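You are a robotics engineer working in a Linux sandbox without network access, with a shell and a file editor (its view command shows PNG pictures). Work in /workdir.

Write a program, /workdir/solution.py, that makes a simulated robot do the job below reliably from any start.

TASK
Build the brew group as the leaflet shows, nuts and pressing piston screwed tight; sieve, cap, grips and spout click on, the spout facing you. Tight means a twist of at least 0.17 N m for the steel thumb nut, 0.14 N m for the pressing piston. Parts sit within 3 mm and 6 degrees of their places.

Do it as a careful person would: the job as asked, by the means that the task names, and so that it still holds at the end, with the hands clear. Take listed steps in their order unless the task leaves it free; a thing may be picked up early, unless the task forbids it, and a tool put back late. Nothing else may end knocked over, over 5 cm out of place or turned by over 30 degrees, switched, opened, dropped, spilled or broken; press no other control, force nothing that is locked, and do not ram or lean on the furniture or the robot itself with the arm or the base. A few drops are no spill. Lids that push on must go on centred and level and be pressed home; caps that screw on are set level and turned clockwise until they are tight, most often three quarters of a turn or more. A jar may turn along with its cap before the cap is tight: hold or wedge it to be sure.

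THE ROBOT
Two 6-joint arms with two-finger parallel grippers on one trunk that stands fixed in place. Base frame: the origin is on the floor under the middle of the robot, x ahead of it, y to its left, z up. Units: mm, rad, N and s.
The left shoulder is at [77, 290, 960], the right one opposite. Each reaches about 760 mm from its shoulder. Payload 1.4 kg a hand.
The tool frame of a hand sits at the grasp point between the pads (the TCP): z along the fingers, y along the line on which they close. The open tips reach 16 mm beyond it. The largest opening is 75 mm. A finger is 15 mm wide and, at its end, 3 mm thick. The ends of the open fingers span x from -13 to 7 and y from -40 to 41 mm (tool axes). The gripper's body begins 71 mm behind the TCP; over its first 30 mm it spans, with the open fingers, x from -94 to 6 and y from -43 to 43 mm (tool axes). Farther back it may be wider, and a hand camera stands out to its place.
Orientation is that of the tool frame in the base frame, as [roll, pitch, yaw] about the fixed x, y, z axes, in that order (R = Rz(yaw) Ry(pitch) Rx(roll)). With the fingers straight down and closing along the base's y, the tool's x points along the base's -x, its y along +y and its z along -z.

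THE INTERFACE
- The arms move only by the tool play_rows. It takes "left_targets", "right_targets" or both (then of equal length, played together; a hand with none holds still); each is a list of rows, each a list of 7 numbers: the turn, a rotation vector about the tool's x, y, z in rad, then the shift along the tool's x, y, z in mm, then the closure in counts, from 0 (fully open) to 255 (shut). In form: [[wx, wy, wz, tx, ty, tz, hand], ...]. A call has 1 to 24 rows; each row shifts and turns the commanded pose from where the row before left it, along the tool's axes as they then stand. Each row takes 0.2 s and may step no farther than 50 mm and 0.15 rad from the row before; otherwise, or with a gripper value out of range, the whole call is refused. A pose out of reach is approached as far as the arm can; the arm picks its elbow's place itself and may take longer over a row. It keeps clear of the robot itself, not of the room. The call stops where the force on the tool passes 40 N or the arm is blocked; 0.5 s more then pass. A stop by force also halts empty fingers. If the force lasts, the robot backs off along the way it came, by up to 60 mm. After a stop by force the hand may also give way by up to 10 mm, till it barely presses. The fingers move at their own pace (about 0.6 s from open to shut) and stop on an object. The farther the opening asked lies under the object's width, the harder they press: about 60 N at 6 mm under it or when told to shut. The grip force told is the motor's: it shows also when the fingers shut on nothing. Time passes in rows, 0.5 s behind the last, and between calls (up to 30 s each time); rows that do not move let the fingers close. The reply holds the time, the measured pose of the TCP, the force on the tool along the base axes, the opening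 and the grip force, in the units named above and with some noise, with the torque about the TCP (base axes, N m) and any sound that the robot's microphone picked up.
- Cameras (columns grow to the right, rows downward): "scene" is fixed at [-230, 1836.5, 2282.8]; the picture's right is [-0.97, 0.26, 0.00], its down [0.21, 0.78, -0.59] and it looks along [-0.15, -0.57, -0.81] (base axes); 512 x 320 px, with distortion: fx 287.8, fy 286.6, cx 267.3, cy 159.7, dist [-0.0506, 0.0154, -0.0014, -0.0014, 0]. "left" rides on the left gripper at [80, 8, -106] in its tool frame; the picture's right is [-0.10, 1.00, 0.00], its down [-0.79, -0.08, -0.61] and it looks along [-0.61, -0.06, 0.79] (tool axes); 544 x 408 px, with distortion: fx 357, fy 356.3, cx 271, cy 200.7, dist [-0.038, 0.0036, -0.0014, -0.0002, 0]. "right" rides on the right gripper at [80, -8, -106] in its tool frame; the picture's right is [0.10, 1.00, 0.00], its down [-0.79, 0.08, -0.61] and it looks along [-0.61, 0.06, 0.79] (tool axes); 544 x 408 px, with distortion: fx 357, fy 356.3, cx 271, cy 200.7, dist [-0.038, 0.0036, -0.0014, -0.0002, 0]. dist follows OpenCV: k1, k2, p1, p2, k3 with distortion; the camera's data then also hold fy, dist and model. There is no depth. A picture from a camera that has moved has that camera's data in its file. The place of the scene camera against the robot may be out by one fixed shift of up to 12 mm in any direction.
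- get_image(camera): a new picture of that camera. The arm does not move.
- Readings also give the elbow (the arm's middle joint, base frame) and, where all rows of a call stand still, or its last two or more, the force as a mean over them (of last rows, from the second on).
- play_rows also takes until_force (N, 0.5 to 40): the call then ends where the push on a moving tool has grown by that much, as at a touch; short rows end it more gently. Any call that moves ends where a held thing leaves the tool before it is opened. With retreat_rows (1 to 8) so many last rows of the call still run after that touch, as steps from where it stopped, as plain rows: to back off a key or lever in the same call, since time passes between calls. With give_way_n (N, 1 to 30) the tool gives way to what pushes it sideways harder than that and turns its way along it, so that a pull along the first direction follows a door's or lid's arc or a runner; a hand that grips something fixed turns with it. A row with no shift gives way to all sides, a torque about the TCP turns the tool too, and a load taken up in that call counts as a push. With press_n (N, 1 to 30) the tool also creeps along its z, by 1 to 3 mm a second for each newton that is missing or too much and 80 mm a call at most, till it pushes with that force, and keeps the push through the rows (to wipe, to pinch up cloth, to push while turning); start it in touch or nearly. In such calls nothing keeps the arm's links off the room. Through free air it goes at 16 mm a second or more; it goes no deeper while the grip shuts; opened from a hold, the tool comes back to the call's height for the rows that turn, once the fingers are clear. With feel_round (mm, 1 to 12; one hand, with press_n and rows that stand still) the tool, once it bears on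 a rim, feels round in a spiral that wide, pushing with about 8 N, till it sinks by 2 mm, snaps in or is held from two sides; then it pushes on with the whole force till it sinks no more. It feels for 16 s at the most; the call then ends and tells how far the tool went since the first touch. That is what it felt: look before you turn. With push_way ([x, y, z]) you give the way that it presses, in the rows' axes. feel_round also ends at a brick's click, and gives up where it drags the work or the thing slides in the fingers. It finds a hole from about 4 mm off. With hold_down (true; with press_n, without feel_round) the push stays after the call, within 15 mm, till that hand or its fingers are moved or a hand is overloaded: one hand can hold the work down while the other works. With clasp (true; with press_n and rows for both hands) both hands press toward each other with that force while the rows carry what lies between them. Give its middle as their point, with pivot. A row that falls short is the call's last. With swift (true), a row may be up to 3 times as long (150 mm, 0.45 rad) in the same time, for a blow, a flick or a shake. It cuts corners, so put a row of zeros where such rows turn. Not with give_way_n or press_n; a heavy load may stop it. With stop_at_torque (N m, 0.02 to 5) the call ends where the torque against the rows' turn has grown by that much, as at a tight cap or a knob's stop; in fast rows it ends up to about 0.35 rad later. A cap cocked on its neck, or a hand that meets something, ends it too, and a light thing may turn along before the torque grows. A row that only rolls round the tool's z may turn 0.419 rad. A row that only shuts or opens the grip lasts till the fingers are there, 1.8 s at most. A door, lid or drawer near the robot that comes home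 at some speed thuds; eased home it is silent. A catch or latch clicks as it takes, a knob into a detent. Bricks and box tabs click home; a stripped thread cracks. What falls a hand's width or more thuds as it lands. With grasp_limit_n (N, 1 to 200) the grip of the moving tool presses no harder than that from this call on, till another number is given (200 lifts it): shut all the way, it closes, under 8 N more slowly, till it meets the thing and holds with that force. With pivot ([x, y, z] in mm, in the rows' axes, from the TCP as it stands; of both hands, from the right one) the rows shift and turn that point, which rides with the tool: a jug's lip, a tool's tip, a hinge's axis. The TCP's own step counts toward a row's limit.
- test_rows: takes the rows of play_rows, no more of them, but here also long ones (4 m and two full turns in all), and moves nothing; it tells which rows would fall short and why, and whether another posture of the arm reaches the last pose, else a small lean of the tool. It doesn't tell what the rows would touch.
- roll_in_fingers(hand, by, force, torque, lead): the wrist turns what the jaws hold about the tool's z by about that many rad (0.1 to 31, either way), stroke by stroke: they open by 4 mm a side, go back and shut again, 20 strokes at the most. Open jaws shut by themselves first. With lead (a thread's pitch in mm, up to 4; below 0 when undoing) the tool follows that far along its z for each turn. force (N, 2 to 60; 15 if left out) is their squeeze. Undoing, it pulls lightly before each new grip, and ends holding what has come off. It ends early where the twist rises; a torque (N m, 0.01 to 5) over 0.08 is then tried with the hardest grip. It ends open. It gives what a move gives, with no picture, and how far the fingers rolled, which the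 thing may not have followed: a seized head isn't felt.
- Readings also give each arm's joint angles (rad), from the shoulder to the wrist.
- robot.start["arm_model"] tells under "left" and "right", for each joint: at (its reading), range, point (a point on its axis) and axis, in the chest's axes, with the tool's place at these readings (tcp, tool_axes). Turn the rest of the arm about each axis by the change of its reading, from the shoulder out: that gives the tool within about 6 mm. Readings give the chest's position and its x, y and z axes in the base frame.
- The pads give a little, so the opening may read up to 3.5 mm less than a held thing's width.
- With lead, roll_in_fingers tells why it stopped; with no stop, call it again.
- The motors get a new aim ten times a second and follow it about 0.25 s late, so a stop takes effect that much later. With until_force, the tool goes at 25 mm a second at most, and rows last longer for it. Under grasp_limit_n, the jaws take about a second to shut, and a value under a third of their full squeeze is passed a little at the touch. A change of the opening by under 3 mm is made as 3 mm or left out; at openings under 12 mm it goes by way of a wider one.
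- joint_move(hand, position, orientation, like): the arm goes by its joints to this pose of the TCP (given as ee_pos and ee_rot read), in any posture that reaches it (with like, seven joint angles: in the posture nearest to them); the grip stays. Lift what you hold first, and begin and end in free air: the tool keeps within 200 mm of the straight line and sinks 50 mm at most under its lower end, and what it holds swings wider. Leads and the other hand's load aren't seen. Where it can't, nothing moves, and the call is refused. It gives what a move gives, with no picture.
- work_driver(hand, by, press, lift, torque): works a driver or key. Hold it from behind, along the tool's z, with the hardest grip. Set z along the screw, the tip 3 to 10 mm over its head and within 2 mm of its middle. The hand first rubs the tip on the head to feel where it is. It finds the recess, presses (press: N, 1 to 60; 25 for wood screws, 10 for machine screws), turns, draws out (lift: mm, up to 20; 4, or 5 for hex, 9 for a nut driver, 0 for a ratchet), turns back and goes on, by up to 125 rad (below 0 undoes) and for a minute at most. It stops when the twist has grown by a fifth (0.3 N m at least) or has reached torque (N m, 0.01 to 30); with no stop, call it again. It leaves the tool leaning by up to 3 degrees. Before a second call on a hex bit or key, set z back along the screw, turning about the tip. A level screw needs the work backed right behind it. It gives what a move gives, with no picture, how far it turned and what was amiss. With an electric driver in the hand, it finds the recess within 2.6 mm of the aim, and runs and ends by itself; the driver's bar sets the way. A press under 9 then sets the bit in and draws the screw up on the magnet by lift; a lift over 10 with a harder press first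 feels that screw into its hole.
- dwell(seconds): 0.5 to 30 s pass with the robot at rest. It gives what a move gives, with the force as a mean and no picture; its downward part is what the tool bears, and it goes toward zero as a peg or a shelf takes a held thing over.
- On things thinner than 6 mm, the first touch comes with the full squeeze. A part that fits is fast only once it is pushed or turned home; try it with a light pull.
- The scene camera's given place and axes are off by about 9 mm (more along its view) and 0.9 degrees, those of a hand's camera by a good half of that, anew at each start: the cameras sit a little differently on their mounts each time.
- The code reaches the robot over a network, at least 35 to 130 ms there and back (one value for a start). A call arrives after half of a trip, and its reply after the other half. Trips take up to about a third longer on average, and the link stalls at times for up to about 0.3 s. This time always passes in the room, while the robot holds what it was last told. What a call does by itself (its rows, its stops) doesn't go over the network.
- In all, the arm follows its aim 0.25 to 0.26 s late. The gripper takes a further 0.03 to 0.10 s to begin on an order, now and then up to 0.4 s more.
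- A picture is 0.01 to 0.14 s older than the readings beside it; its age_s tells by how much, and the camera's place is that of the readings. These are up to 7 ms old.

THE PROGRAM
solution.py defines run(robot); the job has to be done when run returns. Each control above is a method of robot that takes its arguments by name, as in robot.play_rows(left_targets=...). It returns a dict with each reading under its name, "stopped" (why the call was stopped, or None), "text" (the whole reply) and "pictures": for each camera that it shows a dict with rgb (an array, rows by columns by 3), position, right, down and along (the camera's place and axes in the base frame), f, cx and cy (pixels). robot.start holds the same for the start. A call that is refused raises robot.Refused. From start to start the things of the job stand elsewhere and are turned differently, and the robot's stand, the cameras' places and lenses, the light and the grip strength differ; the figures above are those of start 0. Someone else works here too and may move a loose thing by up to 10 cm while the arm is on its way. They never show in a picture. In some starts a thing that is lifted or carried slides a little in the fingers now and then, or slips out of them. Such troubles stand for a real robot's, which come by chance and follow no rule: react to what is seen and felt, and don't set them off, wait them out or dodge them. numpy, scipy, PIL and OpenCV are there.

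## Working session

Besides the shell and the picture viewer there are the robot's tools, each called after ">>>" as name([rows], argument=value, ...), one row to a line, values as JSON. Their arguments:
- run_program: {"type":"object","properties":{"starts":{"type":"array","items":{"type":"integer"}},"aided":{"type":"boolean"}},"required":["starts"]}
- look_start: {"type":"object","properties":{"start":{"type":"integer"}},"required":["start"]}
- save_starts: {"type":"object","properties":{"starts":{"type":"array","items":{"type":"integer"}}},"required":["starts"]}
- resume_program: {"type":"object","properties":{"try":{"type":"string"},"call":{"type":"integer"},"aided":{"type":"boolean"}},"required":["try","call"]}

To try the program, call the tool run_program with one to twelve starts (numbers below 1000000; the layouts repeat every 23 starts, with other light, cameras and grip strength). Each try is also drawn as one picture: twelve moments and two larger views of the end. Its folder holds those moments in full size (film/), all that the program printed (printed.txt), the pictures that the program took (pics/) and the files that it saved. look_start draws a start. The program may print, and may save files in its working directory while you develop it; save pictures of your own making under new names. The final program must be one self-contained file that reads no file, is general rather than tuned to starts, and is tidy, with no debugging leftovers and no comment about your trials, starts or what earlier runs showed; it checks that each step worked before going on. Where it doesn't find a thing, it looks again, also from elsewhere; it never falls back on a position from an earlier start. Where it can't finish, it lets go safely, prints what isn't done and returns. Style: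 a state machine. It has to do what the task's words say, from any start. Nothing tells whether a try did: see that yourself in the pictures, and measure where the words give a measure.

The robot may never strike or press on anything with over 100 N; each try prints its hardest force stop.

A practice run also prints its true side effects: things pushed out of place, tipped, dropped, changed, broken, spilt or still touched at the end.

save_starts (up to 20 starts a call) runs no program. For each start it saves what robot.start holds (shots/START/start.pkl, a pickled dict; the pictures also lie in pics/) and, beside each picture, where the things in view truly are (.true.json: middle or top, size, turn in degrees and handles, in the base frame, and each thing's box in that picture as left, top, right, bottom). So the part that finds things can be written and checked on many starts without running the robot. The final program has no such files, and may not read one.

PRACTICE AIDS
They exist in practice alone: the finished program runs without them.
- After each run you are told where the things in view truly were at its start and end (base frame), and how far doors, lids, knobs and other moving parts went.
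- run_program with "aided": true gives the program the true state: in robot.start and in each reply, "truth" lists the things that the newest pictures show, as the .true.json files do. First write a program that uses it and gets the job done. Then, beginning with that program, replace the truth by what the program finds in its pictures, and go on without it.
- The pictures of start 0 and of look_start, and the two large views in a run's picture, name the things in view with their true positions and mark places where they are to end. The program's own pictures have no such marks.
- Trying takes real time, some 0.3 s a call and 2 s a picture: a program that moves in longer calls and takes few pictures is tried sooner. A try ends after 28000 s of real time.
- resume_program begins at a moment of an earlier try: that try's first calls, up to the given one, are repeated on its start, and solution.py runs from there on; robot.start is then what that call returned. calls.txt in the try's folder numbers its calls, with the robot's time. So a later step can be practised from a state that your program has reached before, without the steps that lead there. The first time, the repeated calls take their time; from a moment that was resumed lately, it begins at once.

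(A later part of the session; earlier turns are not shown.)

```bash
cd /workdir; cat src/f_arm.py src/c1_gripper.py
```

```text
# ---------------------------------------------------------------- one arm: where it truly is, and how to command it

STIFFNESS = np.array([80, 80, 80, 10, 10, 10]) * 1000.0  # N mm for each rad
FRICTION = np.array([5, 9, 7.5, 9, 9.2, 10.5]) / 1000  # how far a moving joint trails its command without a load
BACKLASH = np.array([3.1, 1.5, 0.2, 0.35, 1.6, 0.8]) / 1000
FLEX = np.array([0, 0.3, 0.7, 11.0, 15.0, 0]) / 1e6  # bend that the motors do not see, rad for each N mm
# An arm's errors: six joint offsets, the shift of its foot and the tilt of its foot.
ERROR_MEAN = np.array([0, 0.022, 0, 0, 0, 0, 0, 0, 1.2, 0, -0.017])
ERROR_SPREAD = np.array([0.01, 0.012, 0.015, 0.06, 0.03, 0.05, 4, 4, 5, 0.005, 0.01])
HAND_SET = shift(z=-0.7) @ turn(Y, -0.0042)  # how the hand truly sits on the wrist
MID_REACH = np.array([0, 0.8, 1.3, 1.04, 0, 0])


def weight_torques(hand, q):
    T, places, axes = joint_frames(hand, q)
    points = np.array([places[1:3].mean(0), places[2:4].mean(0), places[3], places[4], apply(T, [-40, 0, -100])])
    borne = np.array([[14], [10], [4.5], [4], [7]]) * np.tri(5, 6, 1)
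    return (borne * (np.cross(points[:, None] - places, -Z) * axes).sum(2)).sum(0)


def weight_bend(hand, q):
    """How much more than in mid-reach the arm's own weight bends its joints."""
    return FLEX * (weight_torques(hand, q) - [0, 9500, 5500, 400, 0, 0])


def foot(hand, errors):
    """Where an arm's foot stands, given that the arm was set up to read true in mid-reach."""
    tilt = pose(R=rot([*errors[9:11], 0]))
    read, true = forward(hand, [MID_REACH, MID_REACH + errors[:6]])[:, :3, 3]
    return pose(read - apply(tilt, true) + errors[6:9]) @ tilt


class Arm:
    def __init__(self, hand, reading):
        self.hand, self.mount, self.tint = hand, nominal_mount(hand), np.zeros(2)
        self.q = read_joints(hand, reading)
        self.aim, self.slack, self.bias = self.q.copy(), np.zeros(6), np.zeros(6)
        self.width, self.closure = reading[hand + "_gripper_width"], 0
        self.held, self.in_hand = None, None
        self.calibrate(ERROR_MEAN)

    def calibrate(self, errors):
        self.errors, self.foot = errors, foot(self.hand, errors)

    def resistance(self, q):
        """How far the joints droop under their command, and how far they trail it as they move."""
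        sag = weight_torques(self.hand, q) / STIFFNESS
        return 0.028 * sag + (self.pushing(q, -WEIGHT.get(self.held.kind, 0.1) * Z) if self.held else 0), FRICTION + 0.1 * abs(sag)

    @property
    def at_ease(self):
        """The aim that keeps the arm where it is, with no force."""
        return self.q - self.resistance(self.q)[0]

    def note(self, reading, aims):
        """Takes in a reading after the joints were sent along the aims."""
        q, moved = self.q, self.q + self.slack
        for aim in aims:
            droop, friction = self.resistance(aim)
            q = q.clip(aim + droop - friction, aim + droop + friction)
            moved = moved.clip(q - BACKLASH, q + BACKLASH)
            self.aim, self.slack = aim, moved - q
        self.q, self.width = read_joints(self.hand, reading), reading[self.hand + "_gripper_width"]

    @property
    def bent(self):
        """The joint angles with their play and bend."""
        return self.q + self.slack + weight_bend(self.hand, self.q)

    @property
    def tool(self):
        return self.true_pose(self.bent)

    def true_pose(self, bent):
        return self.foot @ forward(self.hand, bent + self.errors[:6]) @ HAND_SET

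    def pose_at(self, q):
        return self.true_pose(q + weight_bend(self.hand, q))

    def rough_joints(self, T):
        return inverse(self.hand, inv(self.foot) @ T @ inv(HAND_SET)) - self.errors[:6]

    def joints_for(self, T):
        q = self.rough_joints(T)
        return q - weight_bend(self.hand, q)

    def lead(self, path):
        """Aims that lie far enough ahead of a path for the joints to follow it against their friction and play."""
        aims, q, side = [], self.q + self.slack, ((self.aim - self.at_ease) / FRICTION).clip(-1, 1) / 2
        for target in path:
            moves, (droop, friction) = abs(target - q) > 0.0003, self.resistance(target)
            side, q = np.where(moves, np.sign(target - q), side), np.where(moves, target, q)
            aims.append(target + side * (friction + BACKLASH) - droop)
        return aims

    def driving(self, joints, steps):
        """Aims that take some joints through steps from where they are, while friction holds the others."""
        aims = np.tile(self.at_ease, (len(steps), 1))
        aims[:, joints] = np.array(self.lead(self.q + self.slack + steps))[:, joints]
        return aims

    def trimming(self, steps):
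        """Aims that bring the joints a small step further, always from the same side."""
        swings = np.outer([2.2, 2.2, -0.8, -0.8], self.resistance(self.q)[1])
        return self.at_ease + steps + self.slack - BACKLASH + self.bias + swings

    def pushing(self, q, force, point=None):
        """What to add to an aim so that the tool pushes with a force at a point."""
        J = jacobian(self.hand, q)
        torque = np.zeros(3) if point is None else np.cross(point - self.pose_at(q)[:3, 3], force)
        return J.T @ np.r_[force, torque] / STIFFNESS

    def rows(self, aims, closures):
        poses = forward(self.hand, np.array([self.aim, *aims]))
        return [[*step[3:], *step[:3], closure] for step, closure in zip(offset(poses[:-1], poses[1:]).tolist(), closures)]

    def shapes(self, width=None):
        """The gripper's solids with their poses in the tool frame."""
        half = (self.width if width is None else width) / 2
        return [(FINGERS[self.hand, s], shift(y=s * half)) for s in (1, -1)] + [(PALM, np.eye(4)), (CAMERA_ARM, np.eye(4))]

    def balls(self, q):
        """Centres and radii of balls that cover the upper arm, the forearm, the wrist and the hand."""
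        T, places, _ = joint_frames(self.hand, q + self.errors[:6])
        centres = np.r_[np.linspace(places[1], places[2], 5), np.linspace(places[2], places[3], 7)[1:], places[4:5],
                        apply(T, HAND_BALLS[:, :3])]
        return apply(self.foot, centres), np.r_[np.full(5, 60.0), np.full(5, 45.0), 55, 62, HAND_BALLS[:, 3]]


class Levers:
    """How three joints steer a point of the tool: some drive it along an axis, the others trim it sideways."""

    def __init__(self, arm, point, axis):
        J = jacobian(arm.hand, arm.q + arm.errors[:6])
        self.J = J = J[:3] + np.cross(J[3:].T, arm.tool[:3, :3] @ point).T

        def worth(joints):
            return abs(unit(J[:, joints[0]]) @ axis * np.linalg.det(unit(J[:, joints].T))) * (0.6 if 2 in joints else 1)

        drive, *trims = max([1, 3, 4], [1, 2, 4], [3, 1, 4], [2, 1, 4], key=worth)
        self.drives, self.trims = ([drive], trims) if axis[2] > 0.5 else ([3, 4], [1])
        self.rate = self.steps(axis, self.drives)
        self.rate /= axis @ J @ self.rate

    def steps(self, way, joints=None):
        """The turns of the joints that best move the point along a way."""
        steps, joints = np.zeros(6), joints or self.drives + self.trims
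        steps[joints] = np.linalg.pinv(self.J[:, joints]) @ way
        return steps

    def aside(self, way):
        """How far the driving joints alone would miss the end of a way."""
        return np.linalg.norm(way - self.J @ self.steps(way, self.drives))


def closure_for(width):
    return int(round(255 * (1 - np.clip(width, 0, WIDEST) / WIDEST)))


def stepped(hand, waypoints, length=40.0, angle=0.13):
    """The straight joint path through the waypoints, cut into steps no longer than given; the first is left out."""
    path = []
    for a, b in zip(waypoints, waypoints[1:]):
        poses = forward(hand, np.linspace(a, b, 9))
        far = np.linalg.norm(np.diff(poses[:, :3, 3], axis=0), axis=1).max() / length
        wide = np.linalg.norm(rotvec(poses[:-1, :3, :3].transpose(0, 2, 1) @ poses[1:, :3, :3]), axis=1).max() / angle
        path += list(np.linspace(a, b, int(8 * max(far, wide)) + 2)[1:])
    return path


class Body:
    """The robot's two arms, and the calls that move them."""

    def __init__(self, robot):
        self.robot, self.reading = robot, robot.start
        self.arms = {hand: Arm(hand, robot.start) for hand in HANDS}
        self.snapped = False

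    def other(self, arm):
        return self.arms[OTHER[arm.hand]]

    def rest(self, arm):
        """Makes the arm's command its present pose."""
        aim = arm.at_ease.clip(*JOINT_RANGE)
        T = forward(arm.hand, aim)
        with contextlib.suppress(self.robot.Refused):
            self.reading = self.robot.joint_move(hand=arm.hand, position=T[:3, 3].tolist(),
                                                 orientation=Rotation.from_matrix(T[:3, :3]).as_euler("xyz").tolist())
        arm.note(self.reading, [aim])

    def take_in(self, arm, reading, aims):
        trace_motion(arm, reading, aims)
        self.reading = reading
        self.snapped |= "snap" in reading["text"] or "click" in reading["text"]
        arm.note(reading, aims)
        self.other(arm).note(reading, [])
        trace_call(arm, reading)

    def play(self, arm, orders, width=None, **options):
        """Sends aims for the joints and widths for the fingers to an arm, in turn. Tells whether all were carried out."""
        pace, rows, done = 3 if options.get("swift") else 1, [], True
        for order in orders if width is None else [width, *orders]:
            path = [rows[-1][0] if rows else arm.aim]
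            if np.ndim(order):
                path = stepped(arm.hand, path + [order.clip(*JOINT_RANGE)], 49 * pace, 0.147 * pace)
            else:
                arm.closure = closure_for(order)
            rows += [(aim, arm.closure) for aim in path]
        while rows and done:
            (aims, closures), rows = zip(*rows[:24]), rows[24:]
            self.take_in(arm, self.robot.play_rows(**{arm.hand + "_targets": arm.rows(aims, closures)}, **options), aims)
            done = not self.reading["stopped"] and "out of reach" not in self.reading["text"]
        if not done:
            self.rest(arm)
        if arm.held and arm.width < 2.5:
            lost, arm.held = arm.held, None
            lost.T = arm.tool @ arm.in_hand
            raise Trouble("the %s slipped from the fingers" % lost.kind)
        return done

    def follow(self, arm, waypoints, length=40.0, width=None):
        """Moves along straight joint paths and eases into the last waypoint."""
        path = stepped(arm.hand, [arm.q + arm.slack, *waypoints], length, 0.125)
        arm.bias = arm.bias.clip(-0.005, 0.005) if length > 20 else arm.bias
        before = path[-2] if len(path) > 1 else arm.q + arm.slack
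        return self.play(arm, arm.lead(path[:-1] + [0.2 * before + 0.8 * path[-1], path[-1], path[-1]]), width)

    def line(self, arm, target, length=15.0, width=None):
        """Moves the tool in a straight line."""
        start = arm.tool
        twist = offset(start, target)
        count = int(np.linalg.norm(twist[:3]) / (0.95 * length)) + 1
        return self.follow(arm, [arm.joints_for(nudge(start, twist * k / count)) for k in range(1, count + 1)], length, width)

    def correct(self, arm, target):
        """Takes out most of a small error with all joints."""
        miss, ahead = arm.joints_for(target) - arm.q - arm.slack, arm.aim - arm.at_ease
        _, friction = arm.resistance(arm.q)
        lag = np.where(np.sign(miss) * ahead > 0.5 * friction, np.minimum(abs(ahead), 1.2 * friction), 0.85 * friction + BACKLASH)
        self.play(arm, [arm.at_ease + (abs(miss) > 0.0015) * (miss + np.sign(miss) * lag)])

    def settle(self, arm, target, point, axis=Z, within=0.5, short=(-1.0, 1.0), tries=8, span=15.0):
        """Brings a point of the tool over its target, short of it along an axis by so much. Gives the error left.

        The joints land a little off at random, so a few are trimmed again and again while friction holds the rest.
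        A wrong roll counts as much as it shifts what lies a span away from the point.
        """
        trims = []
        for attempt in range(tries + 1):
            levers, miss = Levers(arm, point, axis), apply(target, point) - apply(arm.tool, point)
            roll = -offset(arm.tool, target)[5]
            rolling = roll * np.eye(6)[5] * (span * abs(roll) > 0.6 * within)
            steps = rolling + levers.steps(miss - levers.J @ rolling)
            arm.bias[trims] = (arm.bias + 0.6 * steps - 0.3 * steps.clip(-0.005, 0.005))[trims].clip(-0.025, 0.025)
            ahead, error, hover = -miss @ axis, np.hypot(levers.aside(miss), span * roll), min(np.mean(short), 5.5)
            level, true = short[0] - 0.15 * attempt < ahead < short[1] + 0.15 * attempt, error < within * (1 + 0.15 * attempt)
            trace('     settle', error, ahead, levers.drives, steps * 1000)
            tilted = np.linalg.norm(offset(arm.tool, target)[3:5]) > 2.5 * DEG and attempt in (0, 1, 4)
            if attempt == tries or level and true and not tilted:
                return error
            if (error > 5 or tilted) and ahead > -2:
                trims = []
                if attempt:
                    self.rest(arm)
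                self.correct(arm, pose(max(hover, 2) * levers.J @ levers.rate) @ target)
                continue
            heights = np.interp(range(6), (1, 4), (5.5, hover))
            aims = arm.driving([] if level else levers.drives, steps + np.outer(heights, levers.rate))
            trims = [] if true else levers.trims + [5] * bool(rolling[5])
            aims[2:, trims] = arm.trimming(steps)[:, trims]
            self.play(arm, aims[2 * level:])

    def advance(self, arm, target, point, axis, depth):
        """Drives a point of the tool through its target, so deep against an axis, while friction holds the trimmed joints."""
        levers, miss = Levers(arm, point, axis), apply(target, point) - apply(arm.tool, point)
        steps = levers.steps(miss) + np.outer(np.interp(range(6), (0, 4), (min(-miss @ axis - 1, 3), -depth)), levers.rate)
        eased = arm.at_ease + steps[-1] * np.isin(range(6), levers.drives)
        self.play(arm, [*arm.driving(levers.drives, steps), eased])

    def push(self, arm, point, axis, force, stir=0.0):
        """Pushes with a point of the tool against an axis, ever harder up to a force, while a sideways force goes round."""
        levers = Levers(arm, point, axis)
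        rates = levers.steps(-axis) * np.linalg.norm(levers.J, axis=0)
        lag = np.sign(rates) * (abs(rates) > 0.25) * arm.resistance(arm.q)[1]
        efforts = np.r_[np.linspace(0.2, 0.4, 10 if stir else 1), 0.45, 0.6, 0.8, np.ones(7 if stir else 3), 0.7, 0.4, 0.15, 0]
        angles = np.arange(len(efforts)) * 0.9
        stirs = stir * np.interp(angles, (0, 9, 17, 20), (0.5, 1, 1.2, 0))
        forces = np.c_[stirs * np.cos(angles), stirs * np.sin(angles), -force * efforts] @ swing(Z, axis).T
        self.play(arm, [arm.at_ease + lag + arm.pushing(arm.q, force, apply(arm.tool, point)) for force in forces])

    def look(self, arm):
        return Shot(Picture(self.robot.get_image(camera=arm.hand)["pictures"][arm.hand]), arm)

    def grip(self, arm, width, force=200):
        """Opens the fingers to a width, or with a width of zero shuts them with a force."""
        return self.play(arm, [], width, grasp_limit_n=force)


# ---------------------------------------------------------------- the gripper's shape (tool frame)

HANDS = ("left", "right")
SIDE = {"left": 1, "right": -1}
OTHER = {"left": "right", "right": "left"}
WIDEST = 75.0
TIP = 15.3
FINGER_LEVELS = (  # z, back x, front x, inner y, outer y; y counts from the face of the tip
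    (TIP, -5.75, 6.5, 0.0, 2.73), (-11.4, -30.9, 6.3, 1.0, 7.53), (-42.0, -56.0, 6.05, 2.3, 20.4),
    (-54.2, -94.0, 5.95, 2.8, 25.55), (-61.9, -94.0, 5.9, 3.1, 24.75))


def finger_solid(hand, side):
    """One finger with its slide, as it stands when the gripper is shut."""
    slices = [[(x, side * y, level[0]) for x in level[1:3] for y in level[3:]] for level in FINGER_LEVELS]
    slide = box((-44, 6) if side == SIDE[hand] else (-94, -44), (-35.5 * side, 24 * side), (-78, -62.5))
    return Solid([Hull(a + b) for a, b in zip(slices, slices[1:])] + [slide], spacing=2.5, grain=4.0)


def nominal_mount(hand):
    s = SIDE[hand]
    axes = np.c_[[-0.098 * s, 0.995, 0], [-0.787, -0.0775 * s, -0.612], [-0.609, -0.06 * s, 0.791]]
    return pose([79.5, 7.8 * s, -106.5], Rotation.from_matrix(axes).as_matrix())


def finger_outline(hand, width):
    """Points and tangents along the fingers' outline as the hand's own camera sees it."""
    outer = [np.array([front, y, z]) for z, _, front, _, y in FINGER_LEVELS]
    back = np.array([(-5.75, -0.07, TIP), (-27.15, 0.85, -7), (-41.73, 1.62, -26), (-55.95, 2.28, -42)])
    lip, root = np.array([6.5, -0.07, TIP]), outer[4]
    both = [(outer[0], outer[1], 14), (outer[1], outer[3], 30), (lip, outer[0], 2), (lip, back[0], 6),
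            (back[0], back[1], 16), (back[1], back[2], 14)]
    with_slide = [((5.9, -15, -63.07), (5.9, -28, -63.07), 14), ((3, -35.4, -65), (3, -35.4, -70), 5)]
    plain = [(outer[3], root, 6), (back[2], back[3], 10), (root, root - 14 * X, 12), (root - 19 * Y, root - 3 * Y, 12)]
    rows = []
    for side in (1, -1):
        for a, b, count in both + (with_slide if side == SIDE[hand] else plain):
            way = np.subtract(b, a)
            rows += [np.array([a + (0.08 + 0.84 * s) * way + width / 2 * Y, unit(way)]) * [1, side, 1]
                     for s in spread(count, 1)]
    return np.array(rows).transpose(1, 0, 2)


FINGERS = {(hand, side): finger_solid(hand, side) for hand in HANDS for side in (1, -1)}
PALM = Solid([box((-87, -1), (-48, 48), (-92, -74)), rod(31, -205, -92, shift(-44))], spacing=6.0, grain=9.0)
CAMERA_ARM = Solid([box((-14, 80), (-12, 12), (-124, -110)), box((70, 108), (-22, 22), (-136, -98))], spacing=6.0, grain=9.0)
HAND_BALLS = np.array([(-44, 0, -125, 45), (-44, 0, -75, 72), (-12, 0, -15, 48), (88, 0, -117, 35), (35, 0, -117, 25)], float)
```

```bash
cd /workdir; cat src/k_grasp.py src/c3_steps.py src/l_drag.py src/g_bench.py
```

```text
# ---------------------------------------------------------------- grasps

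HOLDS = {  # where the fingers may close on a part: point, direction, width, how far the tips reach past, and a cost
    "ejector piston": [((0, 0, 41.5), X, 29.5, 3.5, 0), ((0, 0, 31.6), X, 37.6, 6, 0.3)],
    "locking pin": [((0, 0, 53), X, 13.9, 2, 0), ((0, 0, 50), X, 13.9, -0.5, 0.4), ((0, 0, 30.1), Z, 60.2, 3, 2)],
    "piston ring": [((s * 16.6, 0, 5), X, 5.8, 0.9, 0) for s in (1, -1)],
    "sieve": [((0, 0, 4), X, 37.8, 3.5, 0), ((0, 0, 4), X, 37.8, 2, 0.5)],
    "cylinder": [((0, 0, 41), Y, 52, 7, 0), ((0, 0, 26), Y, 47.1, 6, 0.7)],
    "spring": [((0, 0, 50), X, 13.4, 6, 0), ((0, 0, 42), X, 13.4, 4, 0.5)],
    "side frame": [((0, 0, 94), Y, 51.8, 10, 0.3), ((0, 0, 80), Y, 51.8, 1.5, 1)] + [((0, y, 96), X, 5.8, 4, 0) for y in (-19, 19)],
    "head plate": [((x, 0, 6.5), Y, 57.5, 4, abs(x) / 40) for x in (0, -25, 25, -50, 50)]
    + [((x, 0, 5.5), X, 58, 2, 2) for x in (-47, 47)] + [((x, 0, 11), X, 6, 2, 2.5) for x in (-TAB_X, TAB_X)],
    "thumb nut": [((0, 0, 10), X, 24.6, 4, 0)],
    "pressing piston": [((0, 0, 52), X, 27.8, 7, 0), ((0, 0, 27.7), X, 46, 6, 1.5)],
    "plunger": [((0, 0, 26), X, 11.8, 4, 0), ((0, 0, 22), X, 11.8, 3, 0.5), ((0, 0, 15), Z, 30, 3, 2)],
    "cap": [((0, 0, 8), X, 23.9, 5, 0)],
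    "spout": [((0, 0, 10), X, 15.8, 6, 0), ((0, -12, 14.1), Y, 39.8, 2.5, 1)],
    "grip": [((0, 0, 7.3), Y, 30, 4, 0), ((0, 0, 7.3), X, 14, 4, 0.3)],
}
Grasp = collections.namedtuple("Grasp", "T width cost")
Move = collections.namedtuple("Move", "cost arm grasp pick opening goal")


@functools.cache
def grasps(kind):
    """The tool poses, in a part's frame, that hold it with nothing but the pads touching."""
    found, tilts = [], np.arange(-180, 180, 6 if kind == "locking pin" else 10) * DEG
    for point, axis, width, depth, cost in HOLDS[kind]:
        down = X if axis[2] else -Z
        for sign, tilt in itertools.product((1, -1) if kind in NOT_ROUND or axis[2] else (1,), tilts):
            T = pose(point, np.c_[np.cross(sign * axis, down), sign * axis, down]) @ turn(Y, tilt) @ shift(0.2 * depth - 1, 0, depth - TIP)
            cloud = apply(inv(T), SOLIDS[kind].cloud)
            margin = np.where(abs(cloud[:, 1]) > width / 2 + 1.2, 1.8, -0.4)
            fingers = min((FINGERS["left", s].distance(cloud - s * width / 2 * Y) - margin).min() for s in (1, -1))
            if fingers > 0 and cloud[cloud[:, 0] < 110, 2].min() > -56:
                found.append(Grasp(T, width, cost))
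    return found


def alike(kind, T):
    """All the poses in which a part lies just as it does at T."""
    if kind not in NOT_ROUND:
        T = T @ turn(Z, np.arctan2(T[2, 1], T[2, 0]) + np.pi / 2)
    poses = T @ symmetries(kind)
    if kind in EITHER_WAY_UP:
        poses = np.concatenate([poses, poses @ shift(z=2 * SOLIDS[kind].middle[2]) @ turn(X, np.pi)])
    return poses


def steady_rests(kind, now):
    """The rests to lay a part down in, none worse than its present one, each in the ways that differ to the fingers."""
    found = []
    for rest in rests(kind):
        rolls = kind not in NOT_ROUND and abs(rest[2, 2]) < 0.99
        steady = sum(falls_back(kind, rest, turn(axis, 7 * DEG) @ rest) for axis in (X, Y, -X, -Y)) >= 3
        if (steady or rolls) and lean_of(kind, rest) < lean_of(kind, now) + 20 * DEG:
            found += list(alike(kind, rest)[::1 if kind in NOT_ROUND else 12 if rolls else 24])
    return found


def strain(arm, tools, ways):
    """How awkward tool poses are for an arm that also has to get away from them along the ways; inf where it cannot."""
    postures = arm.rough_joints(tools)
    spare = np.min([leeway(postures)] + [leeway(arm.rough_joints(pose(way) @ tools)) + 0.03 for way in ways], 0)
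    lowest = (tools[..., 2, :3] @ HAND_CORNERS.T).min(-1) + tools[..., 2, 3]
    cost = (3 * (0.25 - spare).clip(0) + 0.08 * postures[..., 5] ** 2 + 0.3 * postures[..., 4] ** 2
            + 0.6 * np.arccos(-tools[..., 2, 2].clip(-1, 1)) ** 2 + 3 * tools[..., 2, 1] ** 2)
    return np.where((spare > 0.08) & (lowest > TABLE + 4) & (abs(tools[..., 2, 1]) < 0.5), cost, np.inf)


def tightness(space, tool, way, width):
    """The least clearance along a straight way from a tool pose."""
    least = AMPLE
    for share in np.linspace(0, 1, int(np.linalg.norm(way) / 18) + 2):
        least = min(least, space.clearance(space.arm.rough_joints(pose(share * way) @ tool), width))
        if least < 0:
            break
    return least


def cheapest(costs, surcharge, limit=np.inf, most=40):
    """The least cost and its index, where a surcharge that takes time to reckon is added as needed."""
    best = limit, None
    for k in np.argsort(costs)[:most]:
        if costs[k] < best[0] - 0.05:
            best = min(best, (costs[k] + surcharge(k), k), key=first)
    return best if best[1] is not None else (np.inf, None)


class Handling:
    """The ways in which the arms can take one part and bring it to its seat, or to a better place on the bench."""

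    def __init__(self, arms, bench, thing, step, seat, bold=False):
        """Bold picks may be a little askew, and may come down on a board's edge. A part in hand keeps its grasp."""
        self.bench, self.thing, self.kind, self.grasps = bench, thing, thing.kind, grasps(thing.kind)
        if holders := [arm for arm in arms if arm.held is thing]:
            arms, self.grasps = holders, [Grasp(inv(arm.in_hand), arm.width + 1, 0) for arm in holders]
        self.holds = np.array([grasp.T for grasp in self.grasps])[:, None]
        self.spaces = {arm: Space(arm, bench, thing, graze=9 if bold else 0.5) for arm in arms}
        self.pairs = list(itertools.product(arms, range(len(self.grasps))))
        self.way_in = (step.depth + 22 - 12 * seat[2, 2]) * seat[:3, 2]
        askew = [pose(thing.middle) @ turn(Z, yaw * DEG) @ pose(-thing.middle) for yaw in ((0, -12, 12) if bold else (0,))]
        self.picks = np.concatenate([T @ alike(self.kind, thing.T) for T in askew]) @ self.holds
        self.places = seat @ shift(z=0 if step.torque else step.proud) @ symmetries(self.kind) @ self.holds
        own = np.array([[grasp.cost] for grasp in self.grasps])
        tilt = np.arccos(-self.places[..., 2, 2].clip(-1, 1))
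        self.pick_strain = {arm: own if arm.held else strain(arm, self.picks, [LIFT * Z]) + own for arm in arms}
        self.place_strain = {arm: strain(arm, self.places, [self.way_in]) + step.fuss * tilt ** 2 for arm in arms}
        for costs in self.place_strain.values() if step.torque else ():  # room for the first quarter turn
            costs += sum(np.roll(costs - costs.min(1, keepdims=True, initial=99), k, 1).clip(0, 0.6) for k in (2, 4, 6))
        self.pick, self.place = functools.cache(self.pick), functools.cache(self.place)

    def opening(self, arm, tool, width):
        """A surcharge for a tight spot, and how wide to open the fingers there."""
        best, space = (np.inf, 0), self.spaces[arm]
        if arm.held:
            return 0, width
        shut = min(space.gap(solid, tool @ T, space.points) for spare in (0, 3) for solid, T in arm.shapes(width + 2 * spare)[:2])
        for spare in (10, 6, 3.5) if shut > 0.5 else ():
            opening = min(width + 2 * spare, WIDEST)
            gap = tightness(space, tool, LIFT * Z, opening)
            cost = 0.2 * max(5 - gap, 0) + 0.1 * max(5 - shut, 0) + 0.08 * (10 - spare)
            best = min(best, (cost if gap > 0.5 else np.inf, opening))
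            if gap > 4 or gap < -8:
                break
        return best

    def pick(self, arm, g):
        return cheapest(self.pick_strain[arm][g], lambda k: self.opening(arm, self.picks[g, k], self.grasps[g].width)[0])

    def place(self, arm, g):
        def surcharge(k):
            gap = min(tightness(self.spaces[arm], self.places[g, k], self.way_in, self.grasps[g].width + spare)
                      for spare in (0, 2 * LET_GO))
            return 0.2 * max(6 - gap, 0) if gap > 0.5 else np.inf
        return cheapest(self.place_strain[arm][g], surcharge)

    def move(self, cost, arm, g, goal):
        tool = self.picks[g, self.pick(arm, g)[1]]
        return Move(cost, arm, self.grasps[g], tool, self.opening(arm, tool, self.grasps[g].width)[1], goal)

    def to_seat(self):
        """The best move straight to the seat, or None. Its goal is counted from the seat."""
        least = np.array([self.pick_strain[arm][g].min() + self.place_strain[arm][g].min() for arm, g in self.pairs])
        cost, k = cheapest(least, lambda k: self.pick(*self.pairs[k])[0] + self.place(*self.pairs[k])[0] - least[k])
        if k is None:
            return None
        arm, g = self.pairs[k]
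        return self.move(cost, arm, g, symmetries(self.kind)[self.place(arm, g)[1]])

    def free_spots(self, allowed):
        """Level places with room round them: one handy for each arm, and one between them."""
        bench, radius = self.bench, self.thing.solid.radius
        taken = np.zeros(PLAN.shape[:2], bool)
        taken[cells_of(next(iter(self.spaces.values())).points)] = True
        ground = bench.ground(PLAN)
        level = np.maximum(depth_in(ground > TABLE), depth_in(ground == TABLE))
        room = np.minimum(depth_in(~taken), bench.room - 10) - radius
        worth = np.where(allowed & (level > radius + 8) & (room > 12), 5 * room.clip(None, 50), -np.inf)
        for anchor in ((430, 290), (430, -270), (400, 0)):
            cell = np.unravel_index((worth - np.linalg.norm(PLAN[..., :2] - anchor, axis=2)).argmax(), worth.shape)
            if np.isfinite(worth[cell]):
                yield np.r_[PLAN[cell][:2], ground[cell]]

    def prospects(self, poses):
        """What it would cost to bring the part to its seat from each of the poses; where it cannot be, how it leans."""
        tools = np.array([alike(self.kind, T) for T in poses])[:, None] @ self.holds
        own = np.array([grasp.cost for grasp in self.grasps])
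        costs = [strain(arm, tools, [LIFT * Z]).min(2) + own + [self.place(arm, g)[0] for g in range(len(own))]
                 for arm in self.spaces]
        return np.minimum(np.min(costs, (0, 2)), 12 + 4 * lean_of(self.kind, poses[0]))

    def to_bench(self, allowed=True):
        """The best move to a place on the bench, or None. A part may be let go tilted where it drops into its rest."""
        options, extremes = [], self.thing.solid.extremes
        for spot, rest in itertools.product(self.free_spots(allowed), steady_rests(self.kind, self.thing.T)):
            poses = np.array([standing(*spot, yaw) @ rest for yaw in np.arange(0, 360, 20) * DEG])
            round_ = self.kind not in NOT_ROUND and abs(rest[2, 2]) > 0.99
            after = np.resize(self.prospects(poses[:1] if round_ else poses), len(poses)) + 0.5 * lean_of(self.kind, rest)
            for arm, g in self.pairs:
                least, axis = self.pick_strain[arm][g].min(), (rest @ self.grasps[g].T)[:3, 1]
                for tilt in (0, -10, 10, -20, 20, -30, 30) if np.isfinite(least) and abs(axis[2]) < 0.5 else ():
                    tipped = turn(unit(axis * [1, 1, 0]), tilt * DEG) @ rest
                    if tilt == 0 or falls_back(self.kind, rest, turn(unit(axis * [1, 1, 0]), 1.4 * tilt * DEG) @ rest):
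                        goals = poses @ inv(rest) @ shift(z=-apply(tipped, extremes)[:, 2].min()) @ tipped
                        costs = least + after + strain(arm, goals @ self.grasps[g].T, [LIFT * Z]) + abs(tilt) / 60
                        options += [(costs[k], arm, g, goals[k]) for k in np.argsort(costs)[:4] if np.isfinite(costs[k])]

        def surcharge(k):
            _, arm, g, goal = options[k]
            extra = self.pick(arm, g)[0] - self.pick_strain[arm][g].min()
            if np.isfinite(extra):
                gap = tightness(self.spaces[arm], goal @ self.grasps[g].T, LIFT * Z, min(self.grasps[g].width + 16, WIDEST))
                extra += 0.2 * max(4 - gap, 0) if gap > 0.5 else np.inf
            return extra

        cost, k = cheapest(np.array([option[0] for option in options]), surcharge, most=600)
        return None if k is None else self.move(cost, *options[k][1:])

    def anyhow(self):
        """The easiest move that lays a held part on the bench, however it then comes to lie."""
        (arm, _), extremes = self.pairs[0], apply(inv(self.grasps[0].T), self.thing.solid.extremes)
        options = itertools.product(self.free_spots(True), range(-90, 91, 30), (-20, 0, 20, 40))
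        tools = [hand_pose(spot, heading * DEG, pitch * DEG) for spot, heading, pitch in options]
        tools = np.array([shift(z=max(TIP, -(extremes @ T[2, :3]).min())) @ T for T in tools])
        goals = tools @ inv(self.grasps[0].T)
        costs = strain(arm, tools, [LIFT * Z]) + [lean_of(self.kind, T) for T in goals]
        return Move(costs.min(), arm, self.grasps[0], None, None, goals[costs.argmin()])


# ---------------------------------------------------------------- the leaflet's steps

class Step:
    """A part, its seat on the base, how deep it goes in, and how it is made fast.

    The fuss tells how much a tilted hand hinders the fitting. Some parts are still proud of their seats when let go.
    """

    def __init__(self, kind, seat, depth, fuss=1.0, press=0, proud=0.0, torque=0.0):
        self.kind, self.seat, self.depth, self.fuss = kind, seat, depth, fuss
        self.press, self.proud, self.torque = press, proud, torque
        self.askew = (1.2 if kind in ("cylinder", "side frame", "head plate") else 2.5) * DEG


STEPS = [
    Step("ejector piston", shift(z=15), 24.3),
    Step("locking pin", pose(PIN_HOLE + 30.2 * Y) @ turn(X, np.pi / 2), 29.5),
    Step("piston ring", shift(z=48.9), 11.1, fuss=3, proud=8.5),
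    Step("sieve", shift(z=55.5), 4.5, press=22),
    Step("cylinder", shift(z=41), 98),
    *[Step("spring", shift(s * ROD_X, 0, 61), 78) for s in (1, -1)],
    *[Step("side frame", shift(s * FRAME_X, 0, 14.9), 22.2, fuss=2) for s in (1, -1)],
    Step("head plate", shift(z=120.8), 18.2),
    *[Step("thumb nut", shift(s * ROD_X, 0, 127.2), 11.8, fuss=3, proud=7.5, torque=0.17) for s in (-1, 1)],
    Step("pressing piston", shift(z=105.2), 24, fuss=3, proud=5, torque=0.14),
    Step("plunger", shift(z=145.2), 19.6, fuss=0.5),
    Step("cap", shift(z=165.2), 10, fuss=2, press=22),
    Step("spout", shift(z=180.1), 8.9, fuss=2, press=22),
    *[Step("grip", shift(s * TAB_X, 0, 127.2), 7.5, fuss=3, press=22) for s in (-1, 1)],
]
HOSTS = {"piston ring": "ejector piston", "sieve": "ejector piston", "pressing piston": "head plate",
         "plunger": "pressing piston", "cap": "plunger", "spout": "cap", "grip": "head plate"}
LIFT = 45.0  # how far the hand comes straight down on a part, and lifts it
LET_GO = 3.5  # how far each finger opens to let go at a seat


# ---------------------------------------------------------------- sliding the base by its rods

FRICTION_ARM = 68.0  # the mean lever of the friction under the base
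BASE_RIM = np.array([(x, y, 0) for x in np.linspace(-92, 92, 9) for y in np.linspace(-62, 62, 7) if abs(x) == 92 or abs(y) == 62])


def dragged(T, side, pull):
    """Where the base comes to when one of its rods is pulled a straight way."""
    for _ in range(4):
        turned = side * ROD_X * (pull @ T[:3, 1]) / (ROD_X ** 2 + FRICTION_ARM ** 2)
        T = pose(pull / 4) @ T @ shift(side * ROD_X) @ turn(Z, turned / 4) @ shift(-side * ROD_X)
    return T


def base_error(T, goal, room):
    twist = offset(goal, T)
    crowding = (16 - on_plan(room, apply(T, BASE_RIM))).clip(0)
    return np.linalg.norm(twist * [1, 1, 0, 0, 0, 130]) + 0.3 * crowding.max() ** 2 + 0.5 * crowding.sum()


def pulls(T, goal, side, room, count=2):
    """A few pulls at one rod that bring the base nearer to its goal, and the poses after each."""
    found = []
    for _ in range(count):
        options = [length * np.array([np.cos(a), np.sin(a), 0]) for length in (42, 28, 17, 9, 4) for a in np.arange(0, 360, 15) * DEG]
        pull = min(options, key=lambda pull: base_error(dragged(T, side, pull), goal, room))
        if not found or base_error(dragged(T, side, pull), goal, room) < base_error(T, goal, room) - 3:
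            T = dragged(T, side, pull)
            found.append((pull, T))
    return found


def rod_grasp(arms, bench, base, side, way):
    """The cost, arm and tool pose for holding a rod all along some pulls."""
    start, spaces, moved = base.T, [], np.zeros(3)
    for pull, T in [(0, start)] + way:
        base.T, moved = T, moved + pull
        spaces.append((pose(moved), {arm: Space(arm, bench) for arm in arms}))
    base.T = start
    options = list(itertools.product((62, 72, 84), range(-90, 91, 15), (35, 45, 55)))
    tools = np.array([hand_pose(apply(start, (side * ROD_X, 0, z)), heading * DEG, pitch * DEG) @ shift(3, 0, -5) for z, heading, pitch in options])
    costs = np.concatenate([strain(arm, tools, [moved, 30 * Z]) + np.array(options)[:, 0] / 30 for arm in arms])

    def surcharge(k):
        arm, tool = arms[k // len(tools)], tools[k % len(tools)]
        gap = min(tightness(space[arm], move @ tool, -LIFT * tool[:3, 2], 36) for move, space in spaces)
        return 0.15 * max(12 - gap, 0) if gap > 3 else np.inf

    cost, k = cheapest(costs, surcharge, most=120)
    return None if k is None else (cost, arms[k // len(tools)], tools[k % len(tools)])


# ---------------------------------------------------------------- what stands on the bench

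CELL = 4.0
PLAN = np.stack(np.meshgrid(np.arange(120, 900, CELL), np.arange(-640, 780, CELL), TABLE, indexing="ij"), -1)[:, :, 0]
IN_REACH = np.any([np.linalg.norm((PLAN - shoulder)[..., :2], axis=2) < 710 for shoulder in SHOULDERS.values()], 0)


def cells_of(points):
    cells = ((np.asarray(points)[..., :2] - PLAN[0, 0, :2]) / CELL).round().astype(int)
    return cells[..., 0].clip(0, PLAN.shape[0] - 1), cells[..., 1].clip(0, PLAN.shape[1] - 1)


def on_plan(values, points):
    return values[cells_of(points)]


def depth_in(mask):
    """How far inside a mask on the plan each cell lies."""
    return CELL * cv2.distanceTransform(np.uint8(mask), cv2.DIST_L2, 5)


class Bench:
    def __init__(self, boards, table, seen, things):
        """Takes the share of table colour and the number of views for each cell of the plan."""
        self.boards, self.things = boards, things
        self.holders = np.concatenate([apply(board.T, HOLDERS[board.kind].cloud) for board in boards])
        between = ((PLAN[..., 1] < boards[0].T[1, 3]) & (PLAN[..., 1] > boards[1].T[1, 3])
                   & (abs(PLAN[..., 0] - np.mean([board.T[0, 3] for board in boards]) - 20) < 165))
        ours = (table > 0.6) | between | (self.ground(PLAN, 4) > TABLE)
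        foreign = cv2.morphologyEx(np.uint8(~ours), cv2.MORPH_OPEN, np.ones((19, 19))) > 0
        corner = np.percentile(PLAN[~foreign], 0.5, axis=0)
        taken = foreign & (seen > 0) & (PLAN[..., 0] > corner[0] + 150) & (PLAN[..., 1] > corner[1] + 40)
        self.clutter = TABLE + taken * (35 + 2.2 * depth_in(taken)).clip(0, 330)
        self.room = depth_in(~foreign)
        self.foreign = (self.room < 10) & (self.ground(PLAN) == TABLE)

    def racked(self, kind):
        """The poses that parts of a kind have in their holders."""
        return [self.boards[0].T @ T for T in RACKED.get(kind, ())]

    def ground(self, points, margin=0.0):
        """The height of the table or board under each point."""
        over = [(abs(apply(inv(board.T), points)[..., :2]) < BOARD_HALF + margin).all(-1) for board in self.boards]
        return np.where(np.any(over, 0), BOARD_TOP, TABLE)

    def dropped(self, kind, T):
        """The pose in which a part comes to rest on the table, boards and holders under it."""
        cloud, centre = apply(T, SOLIDS[kind].cloud), apply(T, centre_of_mass(kind))
        tops = [self.holders[near, 2].max(initial=0) for near in cKDTree(self.holders[:, :2]).query_ball_point(cloud[:, :2], 2)]
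        rise = np.maximum(self.ground(cloud), tops) - cloud[:, 2]
        slope_x, slope_y, lift = linprog(Z, -((cloud - centre) * [1, 1, 0] + Z), -rise, bounds=[(-0.4, 0.4)] * 2 + [(None, None)]).x
        return pose(centre + lift * Z, rot([slope_y, -slope_x, 0])) @ pose(-centre) @ T

    def uneven(self, points, margin=3.0):
        """Whether a board's edge or a holder lies under the points."""
        step = self.ground(points, margin).max() > self.ground(points, -margin).min()
        return step or cKDTree(points[:, :2]).query(self.holders[:, :2], distance_upper_bound=margin + 2)[0].min() < np.inf
```

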